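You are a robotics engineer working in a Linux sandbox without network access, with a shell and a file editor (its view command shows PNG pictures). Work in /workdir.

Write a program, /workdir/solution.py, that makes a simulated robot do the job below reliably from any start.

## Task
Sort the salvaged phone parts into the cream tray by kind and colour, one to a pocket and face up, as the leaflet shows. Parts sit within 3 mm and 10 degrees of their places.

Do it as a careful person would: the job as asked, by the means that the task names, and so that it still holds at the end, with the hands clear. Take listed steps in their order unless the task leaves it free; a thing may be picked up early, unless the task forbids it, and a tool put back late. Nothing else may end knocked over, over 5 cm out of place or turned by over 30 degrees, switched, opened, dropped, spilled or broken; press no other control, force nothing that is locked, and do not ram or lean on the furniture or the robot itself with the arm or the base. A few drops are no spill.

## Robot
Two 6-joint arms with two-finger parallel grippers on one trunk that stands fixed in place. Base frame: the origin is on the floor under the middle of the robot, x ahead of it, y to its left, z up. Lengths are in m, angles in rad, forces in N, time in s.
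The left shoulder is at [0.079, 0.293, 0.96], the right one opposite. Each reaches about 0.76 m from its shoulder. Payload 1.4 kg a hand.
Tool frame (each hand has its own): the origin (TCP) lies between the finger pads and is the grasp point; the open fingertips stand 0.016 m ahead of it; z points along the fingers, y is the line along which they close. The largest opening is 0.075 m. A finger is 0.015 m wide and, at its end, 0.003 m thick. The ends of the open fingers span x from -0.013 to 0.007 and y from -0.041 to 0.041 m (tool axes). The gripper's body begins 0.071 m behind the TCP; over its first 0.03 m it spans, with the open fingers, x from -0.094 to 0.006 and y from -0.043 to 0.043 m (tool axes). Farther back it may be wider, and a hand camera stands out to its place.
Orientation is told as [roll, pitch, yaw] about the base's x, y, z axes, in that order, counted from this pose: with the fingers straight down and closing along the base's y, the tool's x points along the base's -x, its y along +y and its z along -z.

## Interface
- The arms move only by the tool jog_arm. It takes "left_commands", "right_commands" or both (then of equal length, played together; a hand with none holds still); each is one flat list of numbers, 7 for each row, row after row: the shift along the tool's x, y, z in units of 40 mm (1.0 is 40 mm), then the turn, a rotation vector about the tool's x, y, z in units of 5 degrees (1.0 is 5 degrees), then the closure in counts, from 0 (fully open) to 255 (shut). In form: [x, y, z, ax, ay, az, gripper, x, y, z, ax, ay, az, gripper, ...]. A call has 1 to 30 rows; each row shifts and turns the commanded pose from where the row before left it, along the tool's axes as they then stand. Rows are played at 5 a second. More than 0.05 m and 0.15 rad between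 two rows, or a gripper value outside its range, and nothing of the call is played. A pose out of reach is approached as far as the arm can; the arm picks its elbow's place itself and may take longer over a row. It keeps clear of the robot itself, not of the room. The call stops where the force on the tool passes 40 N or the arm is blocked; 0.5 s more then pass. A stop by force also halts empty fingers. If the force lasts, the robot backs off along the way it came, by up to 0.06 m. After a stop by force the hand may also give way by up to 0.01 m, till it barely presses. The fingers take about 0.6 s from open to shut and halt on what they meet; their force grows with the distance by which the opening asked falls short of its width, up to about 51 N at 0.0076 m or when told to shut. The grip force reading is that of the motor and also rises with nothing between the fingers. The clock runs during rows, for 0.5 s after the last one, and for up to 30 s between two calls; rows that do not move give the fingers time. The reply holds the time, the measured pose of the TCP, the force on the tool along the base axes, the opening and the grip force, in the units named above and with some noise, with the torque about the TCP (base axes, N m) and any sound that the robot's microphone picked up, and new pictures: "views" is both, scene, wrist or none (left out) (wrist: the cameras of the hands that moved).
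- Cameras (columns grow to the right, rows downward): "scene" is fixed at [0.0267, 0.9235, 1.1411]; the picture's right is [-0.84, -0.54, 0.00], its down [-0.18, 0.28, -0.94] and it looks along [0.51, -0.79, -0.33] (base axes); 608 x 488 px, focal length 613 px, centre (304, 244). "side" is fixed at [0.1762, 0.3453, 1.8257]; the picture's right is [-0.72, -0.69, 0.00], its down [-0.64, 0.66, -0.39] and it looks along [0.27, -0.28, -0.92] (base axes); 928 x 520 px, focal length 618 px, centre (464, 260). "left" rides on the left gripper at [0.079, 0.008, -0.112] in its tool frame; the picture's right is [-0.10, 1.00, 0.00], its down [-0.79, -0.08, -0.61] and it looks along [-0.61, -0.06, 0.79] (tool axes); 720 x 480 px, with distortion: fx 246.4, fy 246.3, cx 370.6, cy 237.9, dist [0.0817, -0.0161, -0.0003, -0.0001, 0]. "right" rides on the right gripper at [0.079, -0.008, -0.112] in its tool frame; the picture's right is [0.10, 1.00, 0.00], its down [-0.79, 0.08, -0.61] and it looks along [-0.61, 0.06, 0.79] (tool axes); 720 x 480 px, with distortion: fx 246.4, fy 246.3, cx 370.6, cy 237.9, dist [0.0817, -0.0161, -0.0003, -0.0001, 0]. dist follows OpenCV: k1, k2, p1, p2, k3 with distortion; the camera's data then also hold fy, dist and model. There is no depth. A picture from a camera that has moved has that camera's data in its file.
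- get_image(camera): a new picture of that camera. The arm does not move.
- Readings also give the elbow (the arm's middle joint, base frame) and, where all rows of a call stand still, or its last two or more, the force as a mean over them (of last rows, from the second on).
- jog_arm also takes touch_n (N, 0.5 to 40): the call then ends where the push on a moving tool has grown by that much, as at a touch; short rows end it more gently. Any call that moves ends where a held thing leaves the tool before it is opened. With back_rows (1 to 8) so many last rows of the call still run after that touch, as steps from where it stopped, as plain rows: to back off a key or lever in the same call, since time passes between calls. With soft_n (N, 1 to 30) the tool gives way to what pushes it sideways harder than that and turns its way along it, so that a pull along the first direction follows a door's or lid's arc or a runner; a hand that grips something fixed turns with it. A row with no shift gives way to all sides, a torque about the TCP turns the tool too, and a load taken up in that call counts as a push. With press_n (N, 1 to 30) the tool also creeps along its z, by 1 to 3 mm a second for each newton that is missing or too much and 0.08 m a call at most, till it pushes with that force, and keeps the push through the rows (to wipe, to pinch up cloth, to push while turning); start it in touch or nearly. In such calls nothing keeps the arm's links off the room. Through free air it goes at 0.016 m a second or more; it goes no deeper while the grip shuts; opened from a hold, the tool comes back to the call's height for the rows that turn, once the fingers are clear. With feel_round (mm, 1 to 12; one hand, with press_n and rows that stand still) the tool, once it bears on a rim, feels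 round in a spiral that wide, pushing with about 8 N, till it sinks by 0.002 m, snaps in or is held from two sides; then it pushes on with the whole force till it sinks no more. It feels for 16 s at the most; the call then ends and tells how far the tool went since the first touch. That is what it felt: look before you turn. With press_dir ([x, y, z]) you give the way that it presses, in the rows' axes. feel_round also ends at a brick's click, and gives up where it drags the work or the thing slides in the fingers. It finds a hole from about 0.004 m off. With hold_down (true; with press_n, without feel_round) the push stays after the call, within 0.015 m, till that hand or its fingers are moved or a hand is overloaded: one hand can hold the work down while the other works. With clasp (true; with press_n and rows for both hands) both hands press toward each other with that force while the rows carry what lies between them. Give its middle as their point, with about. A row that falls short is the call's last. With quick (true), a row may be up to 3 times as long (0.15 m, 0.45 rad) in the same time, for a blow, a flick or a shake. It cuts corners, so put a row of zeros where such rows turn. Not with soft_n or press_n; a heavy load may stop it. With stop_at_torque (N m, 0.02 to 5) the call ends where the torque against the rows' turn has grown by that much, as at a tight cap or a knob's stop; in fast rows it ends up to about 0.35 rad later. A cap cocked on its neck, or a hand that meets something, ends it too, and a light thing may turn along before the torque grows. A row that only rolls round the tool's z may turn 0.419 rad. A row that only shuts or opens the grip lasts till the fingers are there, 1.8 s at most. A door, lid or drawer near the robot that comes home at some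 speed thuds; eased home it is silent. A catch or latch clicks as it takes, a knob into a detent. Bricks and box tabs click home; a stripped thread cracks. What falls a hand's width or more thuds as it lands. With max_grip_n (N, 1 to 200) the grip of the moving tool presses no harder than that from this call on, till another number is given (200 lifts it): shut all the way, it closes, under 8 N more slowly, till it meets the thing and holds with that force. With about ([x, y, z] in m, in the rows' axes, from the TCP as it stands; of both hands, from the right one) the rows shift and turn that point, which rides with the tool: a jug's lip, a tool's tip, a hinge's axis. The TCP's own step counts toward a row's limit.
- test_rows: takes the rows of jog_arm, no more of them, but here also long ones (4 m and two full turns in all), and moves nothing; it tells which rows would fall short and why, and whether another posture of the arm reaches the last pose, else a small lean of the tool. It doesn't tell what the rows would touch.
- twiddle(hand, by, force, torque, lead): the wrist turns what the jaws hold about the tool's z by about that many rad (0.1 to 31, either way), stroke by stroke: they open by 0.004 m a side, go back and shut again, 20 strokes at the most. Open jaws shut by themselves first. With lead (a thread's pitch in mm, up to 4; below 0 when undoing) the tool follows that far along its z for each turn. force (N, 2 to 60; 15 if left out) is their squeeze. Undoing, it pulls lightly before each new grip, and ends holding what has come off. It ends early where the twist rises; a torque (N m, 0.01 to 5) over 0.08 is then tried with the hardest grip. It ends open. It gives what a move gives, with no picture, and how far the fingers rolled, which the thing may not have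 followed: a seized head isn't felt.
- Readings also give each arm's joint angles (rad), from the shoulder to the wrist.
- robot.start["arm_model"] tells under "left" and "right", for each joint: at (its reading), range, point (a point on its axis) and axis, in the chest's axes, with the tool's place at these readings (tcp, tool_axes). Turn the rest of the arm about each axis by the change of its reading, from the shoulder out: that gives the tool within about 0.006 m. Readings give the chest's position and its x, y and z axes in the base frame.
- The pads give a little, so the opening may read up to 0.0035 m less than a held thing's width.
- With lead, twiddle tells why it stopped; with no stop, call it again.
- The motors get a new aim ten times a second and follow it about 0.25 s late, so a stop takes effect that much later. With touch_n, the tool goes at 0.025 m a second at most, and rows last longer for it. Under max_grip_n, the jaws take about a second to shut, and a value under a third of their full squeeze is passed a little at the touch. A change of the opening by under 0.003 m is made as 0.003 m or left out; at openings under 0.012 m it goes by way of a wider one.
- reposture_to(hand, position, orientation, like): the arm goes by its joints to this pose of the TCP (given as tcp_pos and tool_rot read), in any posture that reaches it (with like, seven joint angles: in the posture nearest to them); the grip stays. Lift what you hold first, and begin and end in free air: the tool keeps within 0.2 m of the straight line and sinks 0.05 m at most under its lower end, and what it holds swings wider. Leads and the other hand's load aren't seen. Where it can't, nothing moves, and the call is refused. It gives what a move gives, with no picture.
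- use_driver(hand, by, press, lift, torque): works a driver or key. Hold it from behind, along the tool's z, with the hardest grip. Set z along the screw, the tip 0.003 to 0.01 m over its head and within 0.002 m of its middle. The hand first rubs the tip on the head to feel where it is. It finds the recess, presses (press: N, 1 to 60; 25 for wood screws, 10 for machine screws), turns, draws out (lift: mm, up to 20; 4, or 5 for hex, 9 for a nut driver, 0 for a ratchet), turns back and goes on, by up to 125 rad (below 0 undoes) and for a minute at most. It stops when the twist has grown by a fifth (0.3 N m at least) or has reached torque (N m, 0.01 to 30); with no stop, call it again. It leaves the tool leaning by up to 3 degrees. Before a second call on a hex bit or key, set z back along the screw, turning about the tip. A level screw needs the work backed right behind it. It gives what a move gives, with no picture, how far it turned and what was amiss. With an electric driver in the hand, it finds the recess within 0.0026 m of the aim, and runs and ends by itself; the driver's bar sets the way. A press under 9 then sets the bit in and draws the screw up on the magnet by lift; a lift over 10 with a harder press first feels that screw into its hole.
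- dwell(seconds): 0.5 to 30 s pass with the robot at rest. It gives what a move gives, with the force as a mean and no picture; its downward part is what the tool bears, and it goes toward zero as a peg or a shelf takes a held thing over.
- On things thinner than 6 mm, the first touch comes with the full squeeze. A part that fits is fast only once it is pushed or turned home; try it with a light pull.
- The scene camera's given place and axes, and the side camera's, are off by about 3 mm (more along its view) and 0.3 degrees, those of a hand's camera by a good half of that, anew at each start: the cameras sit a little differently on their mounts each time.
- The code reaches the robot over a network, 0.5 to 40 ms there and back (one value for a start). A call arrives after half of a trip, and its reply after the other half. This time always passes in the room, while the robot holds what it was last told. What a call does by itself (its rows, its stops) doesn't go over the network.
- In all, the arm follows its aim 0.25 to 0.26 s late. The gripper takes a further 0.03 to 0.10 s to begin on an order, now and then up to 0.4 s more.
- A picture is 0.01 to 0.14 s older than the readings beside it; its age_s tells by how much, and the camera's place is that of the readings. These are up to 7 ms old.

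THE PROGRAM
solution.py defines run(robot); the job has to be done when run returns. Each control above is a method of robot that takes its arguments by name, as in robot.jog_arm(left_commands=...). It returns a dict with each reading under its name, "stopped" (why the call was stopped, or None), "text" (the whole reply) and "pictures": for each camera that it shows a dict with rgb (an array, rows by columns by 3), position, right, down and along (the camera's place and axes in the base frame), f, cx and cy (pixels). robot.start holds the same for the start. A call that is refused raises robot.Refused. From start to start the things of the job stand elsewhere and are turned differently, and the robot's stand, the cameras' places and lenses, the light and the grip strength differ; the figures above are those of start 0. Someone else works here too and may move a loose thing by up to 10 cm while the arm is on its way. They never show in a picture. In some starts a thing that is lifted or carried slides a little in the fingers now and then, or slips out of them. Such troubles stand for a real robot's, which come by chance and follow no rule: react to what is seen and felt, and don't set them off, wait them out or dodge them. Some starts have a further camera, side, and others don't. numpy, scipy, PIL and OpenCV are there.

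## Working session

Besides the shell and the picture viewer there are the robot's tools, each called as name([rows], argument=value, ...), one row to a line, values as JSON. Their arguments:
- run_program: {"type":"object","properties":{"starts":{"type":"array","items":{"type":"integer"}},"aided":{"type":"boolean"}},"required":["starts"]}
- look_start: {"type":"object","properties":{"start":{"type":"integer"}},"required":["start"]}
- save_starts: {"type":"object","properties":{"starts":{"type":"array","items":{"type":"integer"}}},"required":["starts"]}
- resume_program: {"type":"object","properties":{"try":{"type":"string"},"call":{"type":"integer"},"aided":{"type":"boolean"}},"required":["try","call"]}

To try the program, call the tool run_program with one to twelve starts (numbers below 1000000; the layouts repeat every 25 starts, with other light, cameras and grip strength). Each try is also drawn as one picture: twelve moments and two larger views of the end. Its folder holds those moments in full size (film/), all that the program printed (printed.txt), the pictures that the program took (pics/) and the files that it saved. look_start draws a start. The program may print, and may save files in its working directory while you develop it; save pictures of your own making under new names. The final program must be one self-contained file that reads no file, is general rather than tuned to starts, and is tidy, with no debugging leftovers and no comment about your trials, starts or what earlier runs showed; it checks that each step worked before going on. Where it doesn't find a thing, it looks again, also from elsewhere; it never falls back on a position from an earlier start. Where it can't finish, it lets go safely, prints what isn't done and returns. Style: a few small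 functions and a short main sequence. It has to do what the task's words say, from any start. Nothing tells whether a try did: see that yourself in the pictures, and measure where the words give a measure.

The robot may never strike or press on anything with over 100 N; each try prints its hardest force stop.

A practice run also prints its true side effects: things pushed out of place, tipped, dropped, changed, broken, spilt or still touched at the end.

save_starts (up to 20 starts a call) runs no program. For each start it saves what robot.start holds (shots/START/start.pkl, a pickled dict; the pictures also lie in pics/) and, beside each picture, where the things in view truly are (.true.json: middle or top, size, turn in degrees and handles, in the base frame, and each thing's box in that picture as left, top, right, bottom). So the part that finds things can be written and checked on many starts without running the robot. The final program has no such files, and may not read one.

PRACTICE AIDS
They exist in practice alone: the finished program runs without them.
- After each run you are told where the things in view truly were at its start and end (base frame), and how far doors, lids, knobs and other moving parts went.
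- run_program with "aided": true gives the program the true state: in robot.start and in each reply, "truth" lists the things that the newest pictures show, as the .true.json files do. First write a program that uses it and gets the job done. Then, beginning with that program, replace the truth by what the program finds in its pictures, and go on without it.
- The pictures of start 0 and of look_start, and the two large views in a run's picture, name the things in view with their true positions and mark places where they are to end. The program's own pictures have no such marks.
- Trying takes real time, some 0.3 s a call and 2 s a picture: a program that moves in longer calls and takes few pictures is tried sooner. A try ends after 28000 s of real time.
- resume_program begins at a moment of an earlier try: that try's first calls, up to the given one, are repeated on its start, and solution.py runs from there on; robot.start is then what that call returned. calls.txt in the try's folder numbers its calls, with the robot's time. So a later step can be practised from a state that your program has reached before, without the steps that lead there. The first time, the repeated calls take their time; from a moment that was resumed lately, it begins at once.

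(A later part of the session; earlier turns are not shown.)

```bash
cd /workdir/dev; cat p3_tray.py p4_arm.py p5_scene.py
```

```text
# ---------------------------------------------------------------- finding the tray

LABELS = {'blue': (-1.1, -0.6, -0.1), 'green': (-1, -0.4, -1), 'black': (-1.4, -1.3, -1.2),
          'red': (-0.2, -1.3, -1.1), 'yellow': (0, -0.2, -0.8), 'purple': (-0.5, -0.9, -0.1)}
CREAM = (1.06, 1, 0.9)
MARKS = np.vstack([placed(pocket.T, pocket.kind.mark) for pocket in POCKETS])


def find_tray(view):
    """The tray's pose in a picture, from its coloured labels, or None."""
    tint = np.log((view.img + 8) / (cv2.medianBlur(view.lens['rgb'], 41) + 8.0))
    count, blobs, stats, centres = cv2.connectedComponentsWithStats((tint.min(2) < -0.45) * view.free)
    pairs = []
    for i in range(1, count):
        if 15 < stats[i, 4] < 1500:
            colour = np.median(tint[blobs == i], 0)
            name = max(LABELS, key=lambda c: colour @ LABELS[c] / norm(LABELS[c]))
            pairs += [(*pocket.T[:3, 3], *centres[i]) for pocket in POCKETS[:12] if pocket.colour == name]
    if len(pairs) < 10:
        return None
    P, uv = np.hsplit(np.array(pairs), [3])
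    K = np.array([[view.lens['f'], 0, view.lens['cx']], [0, view.lens['fy'], view.lens['cy']], [0, 0, 1]])
    dist, dice, best = np.array(view.lens['dist']), np.random.default_rng(0), (4, None)
    rays = np.insert(cv2.undistortPoints(uv[:, None].copy(), K, dist)[:, 0], 2, 1, 1) @ view.T[:3, :3].T
    shifts = -rays * view.T[2, 3] / rays[:, 2:] - P  # true pairs of label and blob agree on the tray's place
    groups = [np.flatnonzero(norm(shifts - shift, axis=1) < 0.035) for shift in shifts]
    for pick in (dice.choice(group, 3, replace=False) for group in groups if len(group) > 4 for _ in range(60)):
        for r, t in zip(*cv2.solveP3P(P[pick], uv[pick], K, dist, cv2.SOLVEPNP_AP3P)[1:]):
            T = view.T @ pose(t.ravel(), turn(np.nan_to_num(r.ravel())))
            if np.trace(T[:3, :3]) > 2.88 and abs(T[2, 3]) < 0.1:
                agreeing = np.exp(-((view.pixels(apply(T, P)) - uv) ** 2).sum(1) / 9).sum()
                best = max(best, (agreeing, T), key=lambda b: b[0])
    if best[1] is not None:
        T, share, _ = fit(MARKS, best[1], [view], [0.002] * 3 + [0.01] * 3, (6, 3, 2, 1.5))
        return T if share > 0.55 else None


def white_balance(view):
    """The factors for red, green and blue that give the tray's floor its true colour."""
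    floor = np.mgrid[-0.09:0.09:0.005, -0.15:0.15:0.005, 0:1].reshape(3, -1).T
    colour = np.median(sample(view.img, view.pixels(floor[None, view.shows(floor)]))[0], 0)
    return np.array(CREAM) * colour[1] / colour


def refind_tray(view, tray, pockets, landmarks):
    """The pose of a tray that has been shifted, from the dark labels and parts on its floor, or None."""
    img, valid = view.from_above(tray[:3, 3], (441, 561))
    brightness = np.log(img.min(2) + 25)
    feature = np.where(valid, np.minimum(brightness - cv2.medianBlur(np.uint8(brightness * 40), 61) / 40, 0), 0)
    yaws = heading(tray) + np.radians(np.arange(-36, 37, 3))
    guesses = [pose(tray[:3, 3]) @ T for T, _ in matches(feature, np.ones_like(valid), FLOOR, pockets, yaws, 0.02)[:3]]
    for guess in guesses + [flattened(T) for T in [find_tray(view)] if T is not None]:
        sigma = [0.003, 0.003, 0.001, 0.005, 0.005, 0.025]
        T, share, _ = fit(placed(inv(tray), landmarks), guess, [view], sigma, (12, 5, 3, 2, 1.5))
        if share > 0.48 and view.shows(placed(T @ inv(tray), landmarks)).sum() > 80:
            return flattened(T)


# ---------------------------------------------------------------- arms

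JOINTS = [0, 1, 3, 4, 5, 6]
DOWN = np.diag([-1.0, 1.0, -1.0])
TRUNK, WIDE, GRIP_FORCE, WORK_HEIGHT = 0.2, 0.075, 12, 0.727
# In the tool's frame: the fingers' foremost corner, the camera, the hand's underside, and what comes nearest the trunk.
TIP, CAMERA = np.array([0.007, 0, 0.016]), np.array([0.079, 0, -0.112])
BELLY = np.array([(-0.092 * t - 0.008, y, 0.015 - 0.083 * t)
                  for t in np.linspace(0.5, 1, 10) for y in np.linspace(-0.045, 0.045, 15)])
BULK = np.array([(x, y, z) for x, z in ((0.06, -0.15), (-0.1, -0.1)) for y in (-0.02, 0.02)])
# How far friction and weight keep each joint off its aim, how unevenly it stops, and the play in the first joint.
LAG, SAG = np.array([4.5, 18.5, 8.5, 6, 7, 7]) / 1000, np.array([0, 4, 0, 1, 0, 0]) / 1000
SCATTER, BACKLASH = np.array([2, 3, 4.5, 3, 2.5, 2]) / 1000, 0.0033
# An arm's reading errors: six joint offsets, the hand's pose on the wrist, the size of the play, the place of the base.
ERROR_SIGMA = np.r_[[0.015] * 6, [0.005] * 3, [0.04] * 3, 0.4, 0.2, 0.2, 0.005]
DRIFT = np.diag((np.minimum(ERROR_SIGMA, 0.015) / 3) ** 2)  # how much they may have changed if a picture disagrees
FOUND = 0.42  # the share of a model's edges that must agree with a picture
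MODEL_NOISE = np.diag(np.square([0.0008] * 3 + [0.0035] * 3))


def hand(tip, yaw=0.0, lean=0.0):
    """The tool's pose with the fingertips at tip, pointing down and, by lean, ahead."""
    R = turn([0, 0, yaw]) @ turn([0, -lean, 0]) @ DOWN
    return pose(np.asarray(tip) - R @ TIP, R)


def hindmost(T):
    return apply(T, BULK)[:, 0].min()


class Arm:
    """One arm. It learns from its camera where the hand truly is, and allows for friction when it moves."""

    def __init__(self, robot, side):
        self.robot, self.side, self.sign = robot, side, 1 if side == 'left' else -1
        model = robot.start['arm_model'][side]
        chest = framed(robot.start['chest position'], robot.start['chest axes'])
        self.zero, self.limits = np.array(model['at'])[JOINTS], np.array(model['range'])[JOINTS]
        self.points = apply(chest, np.array(model['point'])[JOINTS])
        self.axes = np.array(model['axis'])[JOINTS] @ chest[:3, :3].T
        self.axes /= norm(self.axes, axis=1, keepdims=True)
        self.tool = chest @ framed(model['tcp'], model['tool_axes'])
        self.errors, self.doubt = np.r_[np.zeros(15), -WORK_HEIGHT], np.diag(ERROR_SIGMA ** 2)
        self.fix, self.slack, self.opening, self.q, self.parked = np.eye(4), 0.0, WIDE, self.zero, False
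        self.read(robot.start)
        self.aim, self.steps, self.urge, self.mishaps, self.balance = self.q, 0, np.zeros(6), [], 1
        self.mount = self.given_mount = inv(self.forward(self.q)[0]) @ View(robot.start['pictures'][side]).T

    def forward(self, q):
        """The tool's pose as read at the joint angles q, and its Jacobian."""
        T, axes, points = np.eye(4), [], []
        for R, axis, point in zip(turn(self.axes * (q - self.zero)[:, None]), self.axes, self.points):
            axes.append(T[:3, :3] @ axis)
            points.append(apply(T, point))
            T = T @ pose(point - R @ point, R)
        T = T @ self.tool
        return T, np.hstack([np.cross(axes, T[:3, 3] - points), axes]).T

    def model(self, q, slack, errors):
        """The hand's pose at the readings q, given the play and the reading errors."""
        T, J = self.forward(q + errors[:6] + np.eye(6)[0] * slack * (1 + errors[12]))
        return pose(errors[13:]) @ T @ moved(np.eye(4), errors[6:12]), J

    def true(self, q):
        """The best guess of the hand's pose: the model, corrected by the last picture."""
        T, J = self.model(q, self.slack, self.errors)
        return self.fix @ T, J

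    @property
    def T(self):
        return self.true(self.q)[0]

    @property
    def base(self):
        return self.errors[13:]

    def solve(self, T, place, q):
        """The joint angles near q at which the function place gives T, or None."""
        for _ in range(15):
            F, J = place(q)
            e = diff(T, F)
            if abs(e).max() < 2e-5:
                return q
            d = np.linalg.solve(J.T @ J + 1e-6 * np.eye(6), J.T @ e)
            q = np.clip(q + d / max(1, abs(d).max() / 0.7), *self.limits.T)

    def joints(self, T, margin=0.015):
        """The readings at which the hand is truly at T with the elbow bent, as a straight arm sways, or None."""
        dx, dy = (T[:3, 3] - self.base - self.points[0])[:2]
        azimuth = np.arctan2(dy, dx)
        roll = (heading(T) - azimuth + np.pi) % (2 * np.pi) - np.pi
        q = self.solve(T, self.true, np.array([-azimuth * self.sign, 0.8, 1.4, 0.5, 1.57, roll * self.sign]))
        inside = q is not None and (abs(q - self.limits.mean(1)) < np.ptp(self.limits, axis=1) / 2 - margin).all()
        if inside and q[2] > 0.42 + 2 * margin:
            return q

    def strain(self, T):
        """How awkward a pose is: infinite out of reach or near leaflet, table or trunk, and higher after a mishap."""
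        beyond = apply(T, TIP)[0] - 0.055
        near_leaflet = abs(T[1, 3]) < 0.25 and np.arcsin(T[0, 2]) < min(0.53, max(9 * beyond, 4 * beyond) - 0.02)
        near_table = T[2, 0] < -0.78 or apply(T, BELLY[-15:])[:, 2].min() < 0.018
        near_trunk = hindmost(T) - self.base[0] < TRUNK
        if near_leaflet or near_table or near_trunk or (q := self.joints(T, 0.12)) is None:
            return np.inf
        limits = (abs(2 * (q - self.limits.mean(1)) / np.ptp(self.limits, axis=1)) ** 4).sum() / 2
        mishaps = sum(np.exp(-norm(diff(T, M) * [20, 20, 0, 4, 4, 4]) ** 2) for M in self.mishaps)
        return limits + 0.25 / (q[2] - 0.4) + mishaps

    def read(self, reply):
        """Takes the joint angles from a reply, refined by the finer reading of the tool's pose."""
        R = Rotation.from_euler('xyz', reply[self.side + '_tool_rot']).as_matrix() @ DOWN
        T = pose(reply[self.side + '_tcp_pos'], R)
        q = np.array(reply[self.side + '_joint angles'])[JOINTS]
        F, J = self.forward(q)
        weights = np.array([20, 20, 20, 4, 4, 4])
        A, b = np.vstack([J * weights[:, None], np.eye(6)]), np.r_[diff(T, F) * weights, np.zeros(6)]
        q = q + np.linalg.lstsq(A, b, rcond=None)[0]
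        self.slack = np.clip(self.slack + self.q[0] - q[0], -BACKLASH, BACKLASH)
        self.q, self.width = q, reply[self.side + '_grip_width']

    def jog(self, steps, **options):
        """Plays these rows with the present opening. False if the arm was halted."""
        rows = [float(v) for step in steps for v in (*step, 255 * (1 - self.opening / WIDE))]
        try:
            reply = self.robot.jog_arm(**{self.side + '_commands': rows}, views='none', **options)
            self.read(reply)
            halted = reply['stopped'] or 'out of reach' in reply['text']
        except self.robot.Refused:
            halted = True
        if halted:
            self.aim, self.steps = self.q, 0
        return not halted

    def drive(self, aim):
        """Commands the pose of the joint angles aim, clear of the trunk and slowly near the ground. False if halted."""
        A, *rough, B = (self.forward(q)[0] for q in np.linspace(self.aim, aim, 7))
        landing = B[2, 3] < A[2, 3] and apply(self.true(aim)[0], TIP)[2] < 0.002
        pace = 0.0025 if landing else 0.012
        sideways = 6 * max(map(gap, [A] + rough, rough + [B]))
        n = int(max(sideways / 0.035, abs(A - B)[2, 3] / pace, abs(aim - self.aim).sum() / 0.14)) + 1
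        path = [self.forward(q)[0] for q in np.linspace(self.aim, aim, n + 1)]
        least = min(TRUNK + 0.005, hindmost(A), hindmost(B))
        path = [pose([max(0, least - hindmost(T)), 0, z - T[2, 3]]) @ T
                for T, z in zip(path, np.linspace(A[2, 3], B[2, 3], n + 1))]
        steps = [diff(inv(a) @ b, np.eye(4)) / ([0.04] * 3 + [np.radians(5)] * 3) for a, b in zip(path, path[1:] + [B])]
        self.aim = aim
        return all(self.jog(steps[i:i + 30]) for i in range(0, len(steps), 30))

    def step(self, change):
        """Turns the joints by change, allowing for friction, and learns from the result where the robot's aim lies."""
        way, before = np.sign(change) * (abs(change) > 0.001), self.q
        urge = np.maximum(self.urge * way, 0)
        if not self.drive(self.q + change + way * (LAG + urge) - SAG):
            return False
        turned = (self.q - before) * way > 0.001
        self.steps, self.urge = self.steps + 1, way * np.minimum(urge + 0.003, 0.018) * ~turned
        surprise = np.clip(self.q + way * LAG - SAG - self.aim, -0.02, 0.02)
        self.aim = self.aim + turned * surprise * max(0.12, 1 / (self.steps + 0.5))
        return True

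    def miss(self, T):
        """From the fingertips' pose to theirs at T."""
        return diff(T @ pose(TIP), self.T @ pose(TIP))

    def go(self, T, within=0.008, tries=4):
        if gap(T, self.T) > 0.05:
            self.fix = np.eye(4)
        for _ in range(tries):
            q = self.joints(T)
            if q is None or not self.step(q - self.q):
                return False
            if norm(self.miss(T)[:3]) < within:
                return True
        return False

    def settle(self, T, within, depth, tries=16):
        """Creeps up on T, to within so much sideways and in height. As joints stop unevenly, it turns few of them."""
        weights = 1 / np.array([within, within, depth, 0.05, 0.05, 0.045])
        if norm(self.miss(T)[3:]) > 0.12 and not self.go(raised(T, 0.01)):
            return False
        for leeway in np.linspace(1, 1.7, tries):
            F, J = self.true(self.q)
            miss = self.miss(T) * weights
            if max(norm(miss[:2]), *abs(miss[2:])) < leeway:
                return True
            J = np.vstack([J[:3] + np.cross(J[3:].T, F[:3, :3] @ TIP).T, J[3:]]) * weights[:, None]
            changes = [np.linalg.pinv(J * used) @ miss * used for used in list(product((0, 1), repeat=6))[1:]]
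            costs = [norm(miss - J @ d) ** 2 + norm(J * (SCATTER * (d != 0) + 0.1 * abs(d))) ** 2 / 2 for d in changes]
            if not self.step(changes[np.argmin(costs)]):
                break
        self.steps = 0
        return False

    def shut(self):
        self.opening = 0
        self.jog([np.zeros(6)], max_grip_n=GRIP_FORCE)

    def open(self, by):
        self.opening = min(self.width + by, WIDE)
        self.jog([np.zeros(6)])

    def reckoned(self, view):
        return self.model(view.q, view.slack, self.errors)[0]

    def look(self):
        """A picture from this hand, placed by the readings."""
        view = View(self.robot.get_image(camera=self.side)['pictures'][self.side], self.mount, self.width, self.balance)
        q = self.solve(view.T @ inv(self.given_mount), self.forward, self.q)
        view.q, view.slack = self.q if q is None else q, self.slack
        view.T = self.fix @ self.reckoned(view) @ self.mount
        return view

    def find_fingers(self, view):
        """Sets where the camera sits on the hand, from the outlines of the open fingers."""
        bare = View(view.lens)
        bare.T = self.given_mount
        T, share, _ = fit(finger_edges(self.width), np.eye(4), [bare], [0.002] * 3 + [0.003] * 3, (9, 3, 2, 1.5))
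        if share > 0.6:
            view.T = view.T @ inv(self.mount) @ inv(T) @ self.given_mount
            self.mount = inv(T) @ self.given_mount
        return share > 0.6

    def sight(self, view, landmarks):
        """The hand's pose by the landmarks in a picture, the share that agree (None if few show), the information."""
        centre = pose((view.T @ inv(self.mount))[:3, 3])
        steepness = view.steepness(landmarks[:, :3]) * view.shows(landmarks)
        landmarks = landmarks[steepness > np.clip(np.sort(steepness)[-80], 0.25, 0.4)]
        if len(landmarks) < 40:
            return None, None, None
        E, sigma = placed(inv(centre), landmarks), np.repeat([0.0025, 0.008], 3)
        near, far = (fit(E, centre, [view], sigma * spread, (*reaches, 5, 3, 2, 1.5))
                     for spread, reaches in ((1, [12]), (2, [20, 8])))
        T, share, H = far if far[1] > max(near[1] + 0.15, 0.5 if len(landmarks) > 100 else 0.65) else near
        return centre @ inv(T) @ view.T @ inv(self.mount), share, H

    def learn(self, view, seen, H, drift=0):
        """Updates the reading errors from the hand's pose, seen with information H. False if they can't explain it."""
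        noise, errors, doubt = inv(H + np.eye(6)) + MODEL_NOISE, self.errors, self.doubt + drift
        for _ in range(4):
            F = self.model(view.q, view.slack, errors)[0]
            J = np.array([diff(self.model(view.q, view.slack, errors + d)[0], F) * 1e5 for d in np.eye(16) * 1e-5]).T
            surprise, weight = diff(seen, F) + J @ (errors - self.errors), inv(J @ doubt @ J.T + noise)
            gain = doubt @ J.T @ weight
            before, errors = errors, self.errors + gain @ surprise
            if abs(errors - before).max() < 0.005:
                break
        if surprise @ weight @ surprise > 40:
            return False
        self.errors, self.doubt = errors, doubt - gain @ J @ doubt
        return True

    def adopt(self, view, seen, H):
        """Takes the hand's pose from a picture, as far as that tells it better than the readings."""
        F = self.reckoned(view)
        T = moved(F, np.linalg.solve(H + inv(MODEL_NOISE) / 2, H @ diff(seen, F)))
        view.T, self.fix = T @ self.mount, T @ inv(F)


# ---------------------------------------------------------------- what is known of the table

SURE, CLEAR = 0.25, 0.45  # degrees of trust in a sighting


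def in_work_area(T):
    """Whether a place is near enough to the tray, and short of the leaflet with its pictures of parts."""
    x, y = T[:2, 3]
    return abs(y) < 0.5 and (x < 0.24 or abs(y) > 0.25)


class Scene:
    """The tray, the mats and the parts, as last seen."""
    def __init__(self):
        self.tray, self.pockets = np.eye(4), [replace(pocket) for pocket in POCKETS]
        self.parts, self.dropped, self.examined, self.mats, self.surveys = [], [], [], {}, 0
        self.draw_ground()

    def draw_ground(self):
        self.ground = np.full(MAP, TABLE, np.float32)
        """Maps the height of the table, the mats and the tray."""
        layers = [(poly, T, z) for T in self.mats.values()
                  for poly, z in ((MAT, MAT_TOP), (RIBS[0], RIB_TOP), (RIBS[1], RIB_TOP))]
        layers += [(poly, self.tray, z) for poly, z in TERRACES] + [(poly, self.tray, 0.008) for poly in DIVIDERS]
        for pocket in self.pockets:
            x, y = np.array(pocket.kind.size[:2]) / 2
            layers += [(rect(-x - d, x + d, -y - d, y + d), pocket.T, z) for d, z in ((3, WALL), (1, 0))]
            layers += [] if pocket.kind.tall else [(rect(-x - 4, x + 4, -7, 7), pocket.T, 0)]  # gaps for the fingers
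        for poly, T, z in layers:
            paint(self.ground, poly, T, z)

    def height(self, p):
        return self.ground[cells(p)]

    def in_tray(self, T):
        return (abs((inv(self.tray) @ T)[:2, 3]) < RIM.max(0) * MM).all()

    def was_examined(self, part):
        return any(gap(part.T, T) < 0.03 for T in self.examined)

    def move_tray(self, T):
        for thing in self.pockets + [part for part in self.parts if self.in_tray(part.T)]:
            thing.T = T @ inv(self.tray) @ thing.T
        self.tray = T
        self.draw_ground()

    def locate(self, part, view, spread):
        in_pocket = any(gap(part.T, pocket.T) < 0.008 for pocket in self.pockets if part.like(pocket))
        enough = 0 if part.kind.tumbled else 0.5 if in_pocket else 0.7 if part.kind is MODULE else 0.55
        return locate(part, view, self.ground, spread, enough)

    def seated_unknown(self, view):
        """Parts that seem to lie in pockets that were taken for empty, as find_parts gives them."""
        pockets = [pocket for pocket in self.pockets if not self.filling(pocket) and view.shows_well(pocket)]
        shares = [fit(pocket.edges, pocket.T, [view], RESTING, (5, 3, 2, 1.5))[1] for pocket in pockets]
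        return [(replace(pocket, trust=share ** 2), share) for pocket, share in zip(pockets, shares) if share > 0.5]

    def hiding(self, part):
        """The known parts of which this may be another sighting. A missing part, well seen, may lie on a seated one."""
        loose, apart = self.loose(), 0.004 if part.trust > CLEAR else 0.031
        stray = self.lost(part) and part.trust > (CLEAR if part.colour == 'black' else SURE)
        return [other for other in self.parts if other.hides(part)
                and (not stray or other in loose or other.like(part) and gap(other.T, part.T) < apart)]

    def sightings(self, view):
        """What a picture seems to show. Once the table has been seen, the missing sorts are looked for harder."""
        lost = {str(pocket): pocket for pocket in POCKETS if self.surveys and self.lost(pocket)}.values()
        yield from self.seated_unknown(view) + find_parts(view, self.ground, {sort.kind.name for sort in lost})
        loose = self.loose()
        known = [(part.outline(1), raised(part.T, part.kind.face * MM))
                 for part in self.parts if part.trust > CLEAR or part not in loose]
        known += [(pocket.kind.mark[:, :2] / MM * 1.2, pocket.T) for pocket in self.pockets]
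        for sort in lost:
            yield from find_strays(view, self.ground, sort, known) if not sort.kind.tall else ()

    def notice(self, view):
        """Adds the parts in a picture. Of two in one place the better stays; of each sort only the best are sure."""
        for part, score in self.sightings(view):
            if in_work_area(part.T) and all(other.trust < part.trust for other in self.hiding(part)):
                part.T, share = self.locate(part, view, 0.001)
                part.colour, part.trust = colour_of(part.kind, part.T, view), share * max(score, share)
                least = CLEAR if part.kind in (BOARD_BACK, BEZEL_BACK) else SURE if self.was_examined(part) else 0.15
                if part.colour and view.shows_well(part) and part.trust > least:
                    self.parts.append(part)
        for part in sorted(self.forget(lambda part: True), key=lambda part: -part.trust):
            if not self.hiding(part):
                part.trust = part.trust if self.missing(part) else min(part.trust, SURE)
                self.parts.append(part)

    def forget(self, which):
        gone = list(filter(which, self.loose()))
        self.parts = [part for part in self.parts if part not in gone]
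        return gone

    def heights(self, without):
        """The ground with the other parts on it."""
        heights = self.ground.copy()
        for part in self.parts:
            if part is not without and part.trust > SURE:
                top = apply(part.T, part.layer(part.kind.size[2]))
                np.maximum.at(heights, cells(top), top[:, 2].astype(np.float32))
        return heights

    def rooms(self, T):
        """How far beside a part the fingers may come down. In the tray they must not get outside a pocket's walls."""
        return (0.002,) if self.in_tray(T) else (0.005, 0.003)

    def under_rim(self, part):
        return part.T[2, 3] < TABLE + 0.003 and self.height(apply(part.T, part.layer(0, 1))).max() > 0.009

    def way_out(self, part):
        """A short level shift that takes a part away from the higher things round it, if there are any."""
        near = part.layer(0, 8) @ part.T[:3, :3].T
        higher = np.maximum(self.heights(part)[cells(near + part.T[:3, 3])] - part.T[2, 3] - 0.002, 0)
        return -0.012 * unit(higher @ near * [1, 1, 0])

    def filling(self, pocket):
        """The part that lies rightly in this pocket, or None."""
        return next((part for part in self.parts if part.trust > SURE and part.fills(pocket)), None)

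    def missing(self, part):
        """How many parts of this sort are not known for sure."""
        return sum(map(part.like, POCKETS)) - sum(other.like(part) and other.trust > SURE for other in self.parts)

    def was_dropped(self, part):
        return any(map(part.like, self.dropped))

    def lost(self, part):
        """Whether a part of this sort is missing, or has not been seen clearly since it was dropped."""
        return self.missing(part) or self.was_dropped(part) and any(
            other.like(part) and SURE < other.trust < CLEAR for other in self.loose())

    def loose(self):
        seated = [self.filling(pocket) for pocket in self.pockets]
        return [part for part in self.parts if part not in seated]

    def in_the_way(self, part, pocket):
        """A loose part that lies on this part or its pocket, or close beside them and higher."""
        return next((other for other in self.loose() if other is not part and other.trust > SURE and (
            other.touches(pocket, 6) or other.touches(part, 6) and other.top > part.top + 0.0015)), None)

    def cover(self):
        """A module on or beside a rib, where it might lie on another part."""
        modules = [part for part in self.loose() if part.kind.tall and part.trust > SURE and not self.in_tray(part.T)
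                   and np.isclose(self.height(apply(part.T, part.layer(0, 12))), RIB_TOP).any()]
        return max(modules, key=lambda part: part.T[2, 3], default=None)

    def landmarks(self):
        """The edges by which the tray is recognised: of the labels, or of the parts that cover them."""
        pairs = [(self.filling(pocket), pocket) for pocket in self.pockets]
        return np.vstack([placed(part.T, part.edges[::3]) if part else placed(pocket.T, pocket.kind.mark)
                          for part, pocket in pairs])

    def dark_patches(self):
        """The outlines of the labels and parts in the pockets, in the tray's frame."""
        shapes = [pocket.kind.tinted if self.filling(pocket) else pocket.kind.mark[:, :2] / MM
                  for pocket in self.pockets]
        return [shape + pocket.T[:2, 3] / MM for shape, pocket in zip(shapes, POCKETS)]
```

```bash
cd /workdir/dev; cat p6_plan.py; sed -n 1,220p p7_moves.py
```

```text
# ---------------------------------------------------------------- choosing grips

HOVER = 0.03
HEMMED_IN, DETOUR = 5, 12  # the prices of a grip that would close above a module, and of a second rest on the way
LEANS = np.radians([-27, -20, -12, 0, 8, 16, 22, 27, 32, 36, 39, 43, 50])
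PAD = np.array([(0.007 - u * (0.015 + 0.022 * t), 0, 0.016 - 0.001 * u - 0.029 * t)  # the end of a finger's pad
                for u in np.linspace(0, 1, 31) for t in np.linspace(0, 0.4, 25)])
SLIDES = np.array(sorted(range(-18, 19, 3), key=abs)) * MM  # how far off the gripping point a part may be taken
RESTS = sorted(product((-0.155, -0.1, -0.03), np.arange(-0.36, 0.4, 0.035)),  # where parts may wait
               key=lambda p: abs(p[1]) + 2 * p[0])


@dataclass
class Grip:
    """A way to hold a part."""
    arm: Arm
    kind: Kind
    lean: float
    quarter: int  # quarter turns of the hand against the part
    skew: float = 0  # a further turn, which the part takes up as the fingers close

    @property
    def width(self):
        return self.kind.size[1 - self.quarter % 2] * MM

    @property
    def span(self):
        return self.width * (np.cos(self.skew) + abs(np.sin(self.skew)))

    @cached_property
    def footing(self):
        """The hand's pose with the middle of what its slanting tips touch at the origin, and half that length."""
        H = hand([0, 0, 0], 0, self.lean)
        x, _, z = apply(H, PAD).T
        touching = x[z < z.min() + (3 if self.kind.tall else 2.5) * MM]
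        return pose([-(touching.min() + touching.max()) / 2, 0, -z.min()]) @ H, np.ptp(touching) / 2

    def on(self, T, slide=0):
        """The hand's pose on a part at T."""
        kind, across = self.kind, self.quarter % 2
        if T[2, 2] > (0.93 if kind.tall else 0.97):
            middle = np.array([0, 0, kind.size[2] * MM / 2])
            T = level(apply(T, middle) - middle, heading(T))
        point = level(np.r_[kind.grip_at, 0] * np.eye(3)[across] * MM, self.quarter * np.pi / 2 + self.skew)
        return T @ point @ pose([slide, 0, kind.tips[0] * MM]) @ self.footing[0]

    def headroom(self, heights, H, room):
        """The least height of hand and camera over what lies under them, as the fingers close from room away."""
        t, u, v = np.meshgrid([0, 0.06, 0.15, 0.3, 0.5, 0.8], np.linspace(0, 1, 12), np.linspace(0, 1, 7))
        x, y = 0.008 - u * (0.017 + 0.022 * t), self.span / 2 + 0.001 + v * (room + 0.003 + 0.0055 * t)
        P = apply(H, np.vstack([np.stack([x, side * y, 0.016 - 0.03 * t], -1).reshape(-1, 3) for side in (1, -1)]))
        P = np.vstack([P, apply(H, BELLY), apply(H, CAMERA) + np.c_[disc(0.02), np.full(16, -0.016)]])
        return (P[:, 2] - heights[cells(P)]).min()

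    def around(self, T, heights, rooms):
        """For picking a part up: a price, the hand's pose, how far things hold the hand up, and each finger's room."""
        best, farthest = (np.inf,), max(0.004, self.kind.flats[self.quarter % 2] * MM + self.footing[1] - 0.004)
        for slide, room in product(SLIDES[abs(SLIDES) < farthest], rooms):
            price = 150 * (0.005 - room) + 100 * abs(slide) + (abs(slide) > 0.004)
            if price < best[0]:
                H = self.on(T, slide)
                lift = max(0, -self.headroom(heights, H, room))
                too_high = max(0, apply(inv(T) @ raised(H, lift), PAD)[:, 2].min() - self.kind.tips[1] * MM)
                price += 100 * lift + 1000 * too_high + 3 * (too_high > 0.0007)
                best = min(best, (price, H, lift, room), key=lambda option: option[0])
        return best


def hovering(H):
    """The pose over H in which the fingers are clear of everything and the camera has a fair view under them."""
    return raised(H, max(0, HOVER - apply(H, np.vstack([PAD, BELLY]))[:, 2].min(), 0.1 - apply(H, CAMERA)[2]))


def grips(arms, kind, T, surroundings=None, across=False, exact=False):
    """The grips with which a part can be set down at T or, given its surroundings, picked up there, with prices."""
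    found, skews = {}, (0, -0.5, 0.5) if surroundings and kind in (MODULE, MODULE_BACK) else (0,)
    for arm, lean, quarter, skew in product(arms, LEANS, range(0, 4, 1 if across or kind.symmetry > 1 else 2), skews):
        grip = Grip(arm, kind, lean, quarter, skew)
        H = grip.on(T)
        if (strain := arm.strain(H)) < np.inf and arm.strain(hovering(H)) < np.inf:
            key = arm, lean, quarter * (kind.symmetry == 1)
            price = lean ** 2 / 2 + 0.4 * (lean < 0) + (3 + 6 * exact) * max(0, lean - 0.62)
            price += 3 * (exact and lean > kind.steepest)
            price += strain + 0.1 * arm.parked + key[2] % 2 + 5 * abs(skew)
            if surroundings:
                face_on = unit(apply(hovering(H), CAMERA) - T[:3, 3]) @ T[:3, 2]
                askew = 20 * (H[:3, 1] @ T[:3, 2]) ** 2 + 12 * H[2, 1] ** 2
                price += grip.around(T, *surroundings)[0] + askew + 10 * max(0, 0.55 - face_on)
            found[key] = min(found.get(key, (np.inf,)), (price, grip), key=lambda f: f[0])
    return found


def cheapest(options):
    return min((price for price, _ in options.values()), default=np.inf)


def link(picks, places):
    """The cheapest way to carry a part: its price, and the grips as they stand to the part at the two ends."""
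    ways = [(picks[key][0] + places[key][0], picks[key][1], places[key][1]) for key in picks if key in places]
    return min(ways, key=lambda way: way[0], default=(np.inf, None, None))


def onward(picks, places):
    """The price of going on from a rest: in one move or, failing that, by way of a further rest."""
    detours = [DETOUR + pick + place for (pick, first), (place, last) in product(picks.values(), places.values())
               if first.arm is last.arm]
    return min([link(picks, places)[0], *detours])


def free_rests(heights):
    """Level places with room around them, on the table or a mat."""
    around = (np.c_[disc(0.034, n=60), np.zeros(60)] * np.linspace(0, 1, 12)[:, None, None]).reshape(-1, 3)
    grounds = [(p, heights[cells(around + [*p, 0])]) for p in RESTS]
    return [pose([*p, z[0]]) for p, z in grounds if np.ptp(z) < MM and z[0] < -2 * MM]


def turning_over(arms, kind):
    """The grips that let go a tumbled part taken with the greatest lean, so that it falls over onto its next side."""
    return {(arm, LEANS[-1], 0): (0, Grip(arm, kind, -0.65 if kind.tall else -0.92, 0)) for arm in arms}


def plan(arms, scene, part, pocket):
    """The next move toward a pocket, or aside if that is None: two grips, and the pocket or rest where it ends."""
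    kind, heights = part.kind, scene.heights(part)
    here = heights, scene.rooms(part.T)
    across = kind.symmetry == 1 and cheapest(grips(arms, kind, part.T, here)) > 2.5
    picks, places = grips(arms, kind, part.T, here, across), {}
    if pocket:
        places = turning_over(arms, kind) if kind.tumbled else grips(arms, kind, pocket.T, exact=True)
    best = *link(picks, places), pocket
    rests = [T for T in free_rests(heights) if gap(T, part.T) > 0.03 and (pocket or abs(T[1, 3]) > 0.07)]
    fair = max(3.5, 3 + cheapest(picks))
    for tried, rest in enumerate(sorted(rests, key=lambda T: 0 if pocket else gap(T, part.T) + T[0, 3])[:8]):
        if best[0] <= fair + tried:
            break
        for yaw in np.radians(range(0, 360 // kind.symmetry, 45)):
            spot = replace(part, T=rest @ level([0, 0, 0], yaw))
            there = grips(arms, kind, spot.T, (heights, scene.rooms(spot.T)) if kind.tumbled else None, across)
            price, *first = link(picks, there)
            price += onward(there, places) + 0.5 if pocket else 0
            best = min(best, (price, *first, spot), key=lambda way: way[0])
    return best[1:]


# ---------------------------------------------------------------- looking

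def rise(arm):
    """Lifts the hand clear of the things on the table."""
    if (hovering(arm.T) - arm.T)[2, 3] < 0.008:
        return True
    if arm.joints(hovering(arm.T)) is None:
        return arm.step(np.array([0, -0.07, 0.02, 0, 0, 0]))
    return arm.go(hovering(arm.T))


def travel(arm, H):
    return rise(arm) and arm.go(hovering(H), 0.006)


def park(arm):
    if not arm.parked:
        rise(arm)
        arm.parked = arm.go(hand(arm.base + [0.3, 0.45 * arm.sign, 0.86]), 0.03)


def take_turn(arms, arm):
    """Gets the other arm out of the way."""
    for other in arms:
        if other is not arm:
            park(other)
    arm.parked = False


def observe(arm, scene):
    """A picture, placed by the tray if that is in sight. What the arm's errors can't explain is a shift of the tray."""
    view = arm.look()
    seen, share, H = arm.sight(view, scene.landmarks())
    if share is not None and share < FOUND and view.T[2, 3] > 0.07:
        T = refind_tray(view, scene.tray, scene.dark_patches(), scene.landmarks())
        if T is not None:
            seen, share, H = arm.sight(view.from_pose(scene.tray @ inv(T) @ view.T), scene.landmarks())
    if share is not None and share > FOUND:
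        shift = flattened(arm.reckoned(view)) @ inv(flattened(seen))
        slight = gap(shift @ scene.tray, scene.tray) < 0.012 and abs(heading(shift)) < 0.03
        if not (arm.learn(view, seen, H) or slight and arm.learn(view, seen, H, DRIFT)):
            scene.move_tray(shift @ scene.tray)
            seen = shift @ seen
        arm.adopt(view, seen, H)
        view.tray = scene.tray
    return view


def track(part, view, scene, *spreads):
    """Updates a part's pose from a close picture. False if it isn't there. Glare may hide its colour, not change it."""
    for spread in spreads:
        T, share = scene.locate(part, view, spread)
        colour = colour_of(part.kind, T, view)
        least = {MODULE: 0.42 if colour else 0.58, BEZEL_BACK: 0.22}.get(part.kind, 0.38)
        if share > least and colour in (part.colour, 'black', None):
            part.T, part.trust = T, share * 0.8
            return True
    return False


def calibrate(arm):
    """Finds the tray with this arm's camera, and so where the hand truly is and what colour cast the camera has."""
    for x, y, z in ((0.42, 0.05 + 0.08 * arm.sign, 0.93), (0.40, 0.05, 0.86),
                    (0.36, 0.1 * arm.sign, 0.9), (0.46, 0.14 * arm.sign, 0.9)):
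        arm.go(hand(arm.base + [x, y, z], 0, 0.15), 0.02)
        view = arm.look()
        T = find_tray(view) if arm.find_fingers(view) else None
        if T is not None:
            view.T = inv(T) @ view.T
            seen, share, H = arm.sight(view, MARKS)
            if share and share > FOUND and arm.learn(view, seen, H):
                arm.balance = white_balance(view)
                return True
    return False


def look_down(arm, scene, spots, yaw=0, height=0.06, slant=0):
    """Pictures from over these spots on the table, with the hand leaning by about slant."""
    views = []
    for x, y in spots:
        poses = [hovering(hand([max(x, arm.base[0] + 0.26), y, height], yaw, lean)) for lean in LEANS[LEANS >= 0]]
        H = min(poses, key=lambda H: arm.strain(H) + (1 + 4 * slant) * abs(norm(H[:2, 2]) - slant))
        if arm.strain(H) < np.inf and rise(arm):
            arm.opening = WIDE
            views += [observe(arm, scene)] if arm.go(H, 0.012) else []
    return views


def look_around(arms, scene, T, yaws, slant=0):
    """Close pictures of a place from several sides, taken as they are asked for."""
    arm = arms[int(T[1, 3] < -0.04)]
    take_turn(arms, arm)
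    for yaw in yaws:
        yield from look_down(arm, scene, [T[:2, 3]], yaw, 0.04 - 0.02 * slant, slant)


def examine(arms, scene, T):
    """Learns anew what lies at a place, and gives the pictures."""
    scene.forget(lambda part: gap(part.T, T) < 0.03)
    scene.examined.append(T)
    views = []
    for view in look_around(arms, scene, T, (0, 0.7, -0.7)):
        scene.notice(view)
        views.append(view)
    return views


def check_face(arms, scene, part):
    """A holder that may have been dropped lies face down unless a slanting picture shows its recess."""
    if part.kind is HOLDER and scene.was_dropped(part):
        views = look_around(arms, scene, part.T, (0, 0.8, -0.8, 1.5, -1.5), 0.55)
        if not any(shows_recess(view, part) for view in views):
            part.kind, part.trust = HOLDER_BACK, 1


def survey(arm, scene):
    """Looks over this arm's half of the table, each time from other places, for its mat and the parts."""
    shift, yaw = ((0, 0), (0.025, 0.6), (-0.025, -0.6))[scene.surveys % 3]
    rows = enumerate((0.03, 0.2, 0.36) if arm.sign > 0 else (-0.09, -0.26, -0.42))
    spots = [(x, y + shift) for k, y in rows
             for x in np.linspace(-0.17 - shift, 0.63 + arm.base[0] if k else 0.04, 4 if k else 3)[::(-1) ** k]]
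    views = look_down(arm, scene, spots, yaw)
    mat = find_mat(views)
    if mat is not None:
        scene.mats[arm.side] = mat
        scene.draw_ground()
    for view in views:
        scene.notice(view)


def search_table(arms, scene):
    """Finds all loose parts anew."""
    scene.forget(lambda part: True)
    for arm in sorted(arms, key=lambda arm: arm.parked):
        take_turn(arms, arm)
        survey(arm, scene)
    scene.surveys += 1


def sits_well(scene, pocket, views):
    """Whether the nearest pictures of a pocket, taken together, show its part down on the floor."""
    views = [view for view in views if view.tray is scene.tray and view.shows_well(pocket)]
    views = sorted(views, key=lambda view: gap(view.T, pocket.T))[:4]
    if len(views) < 2:
        return False
    tilts = 0.09 * np.r_[np.eye(3)[:2], -np.eye(3)[:2]]
    starts = [pocket.T] + [pocket.T @ pose([0, 0, WALL / 2], turn(tilt)) for tilt in tilts]
    T, share, _ = max((fit(pocket.edges, T, views, LYING, (5, 3, 2, 1.5)) for T in starts), key=lambda f: f[1])
    highest = 0.0015 if pocket.kind is HOLDER else 0.001  # a holder looks a little higher than it is
    return share > 0.47 and replace(pocket, T=flattened(T)).fills(pocket) and T[2, 3] < highest


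def check_tray(arms, scene):
    """Looks at the seated parts again, closely if in doubt, and marks those that don't sit well."""
    views = []
    for arm in sorted(arms, key=lambda arm: arm.parked):
        take_turn(arms, arm)
        rows = (0.11, 0.02) if arm.sign > 0 else (-0.1,)
        spots = [apply(scene.tray, np.array([x, y, 0]))[:2] for y in rows for x in (-0.07, 0.04)]
        views += look_down(arm, scene, spots)
    verdicts = [(pocket, sits_well(scene, pocket, views)) for pocket in scene.pockets if scene.filling(pocket)]
    for pocket, well in verdicts:
        if not well:
            scene.parts.remove(scene.filling(pocket))
            well = sits_well(scene, pocket, views + examine(arms, scene, pocket.T))
        for part in [part for part in scene.parts if part.like(pocket) and gap(part.T, pocket.T) < 0.008]:
            part.perched = not well
            check_face(arms, scene, part)


# ---------------------------------------------------------------- moving parts

class Failed(Exception):
    """A step of a move did not work."""


def need(condition, trouble):
    if not condition:
        raise Failed(trouble)


def holding(grip):
    return grip.arm.opening == 0 and abs(grip.arm.width - grip.width + 0.001) < 0.003


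def in_hand(part, grip, view, guess):
    """The held part's pose in the tool's frame. It is looked for farther off if it seems to have slid."""
    view, fits = view.from_pose(grip.arm.mount), []
    for spread in (1, 4):
        sigma = np.array([0.001, 0.0005 / spread, 0.001, 0.015, 0.04, 0.015]) * spread
        fits.append(fit(part.edges, guess, [view], sigma, (5 * spread, 5, 3, 2, 1.5)))
    held, share, _ = fits[int(fits[1][1] > max(0.5, fits[0][1] + 0.08))]
    need(share > 0.22, 'it is not seen in the hand')
    return held


def squared(held):
    """A part's pose in the tool's frame after the fingers have centred it and turned it square to their pads."""
    side = max((held[:3, i] * s for i in (0, 1) for s in (1, -1)), key=lambda axis: axis[1])
    return pose(held[:3, 3] * [1, 0, 1], turn(np.cross(side, [0, 1, 0])) @ held[:3, :3])


def levelling(arm, H, held):
    """The hand's axes near H that bring a part which has pivoted between the pads as near level as the arm allows."""
    tilt = np.cross((H @ held)[:3, 2], [0, 0, 1]) @ H[:3, 1]
    poses = [H @ pose(TIP) @ pose(np.zeros(3), turn([0, share * tilt, 0])) @ pose(-TIP)
             for share in (1, 0.7, 0.4) if abs(tilt) > 0.15]
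    return next((T for T in poses if arm.strain(T) < np.inf), H)[:3, :3]


def find_under_hand(scene, part, grip, H):
    """Takes the hand over the pose H and finds the part in its picture."""
    need(travel(grip.arm, H), 'the hand did not get there')
    need(track(part, observe(grip.arm, scene), scene, 0.004, 0.008), 'it is not there')


def straddle(scene, part, grip, room):
    """Lowers the open fingers on both sides of a part, with a last look on the way."""
```

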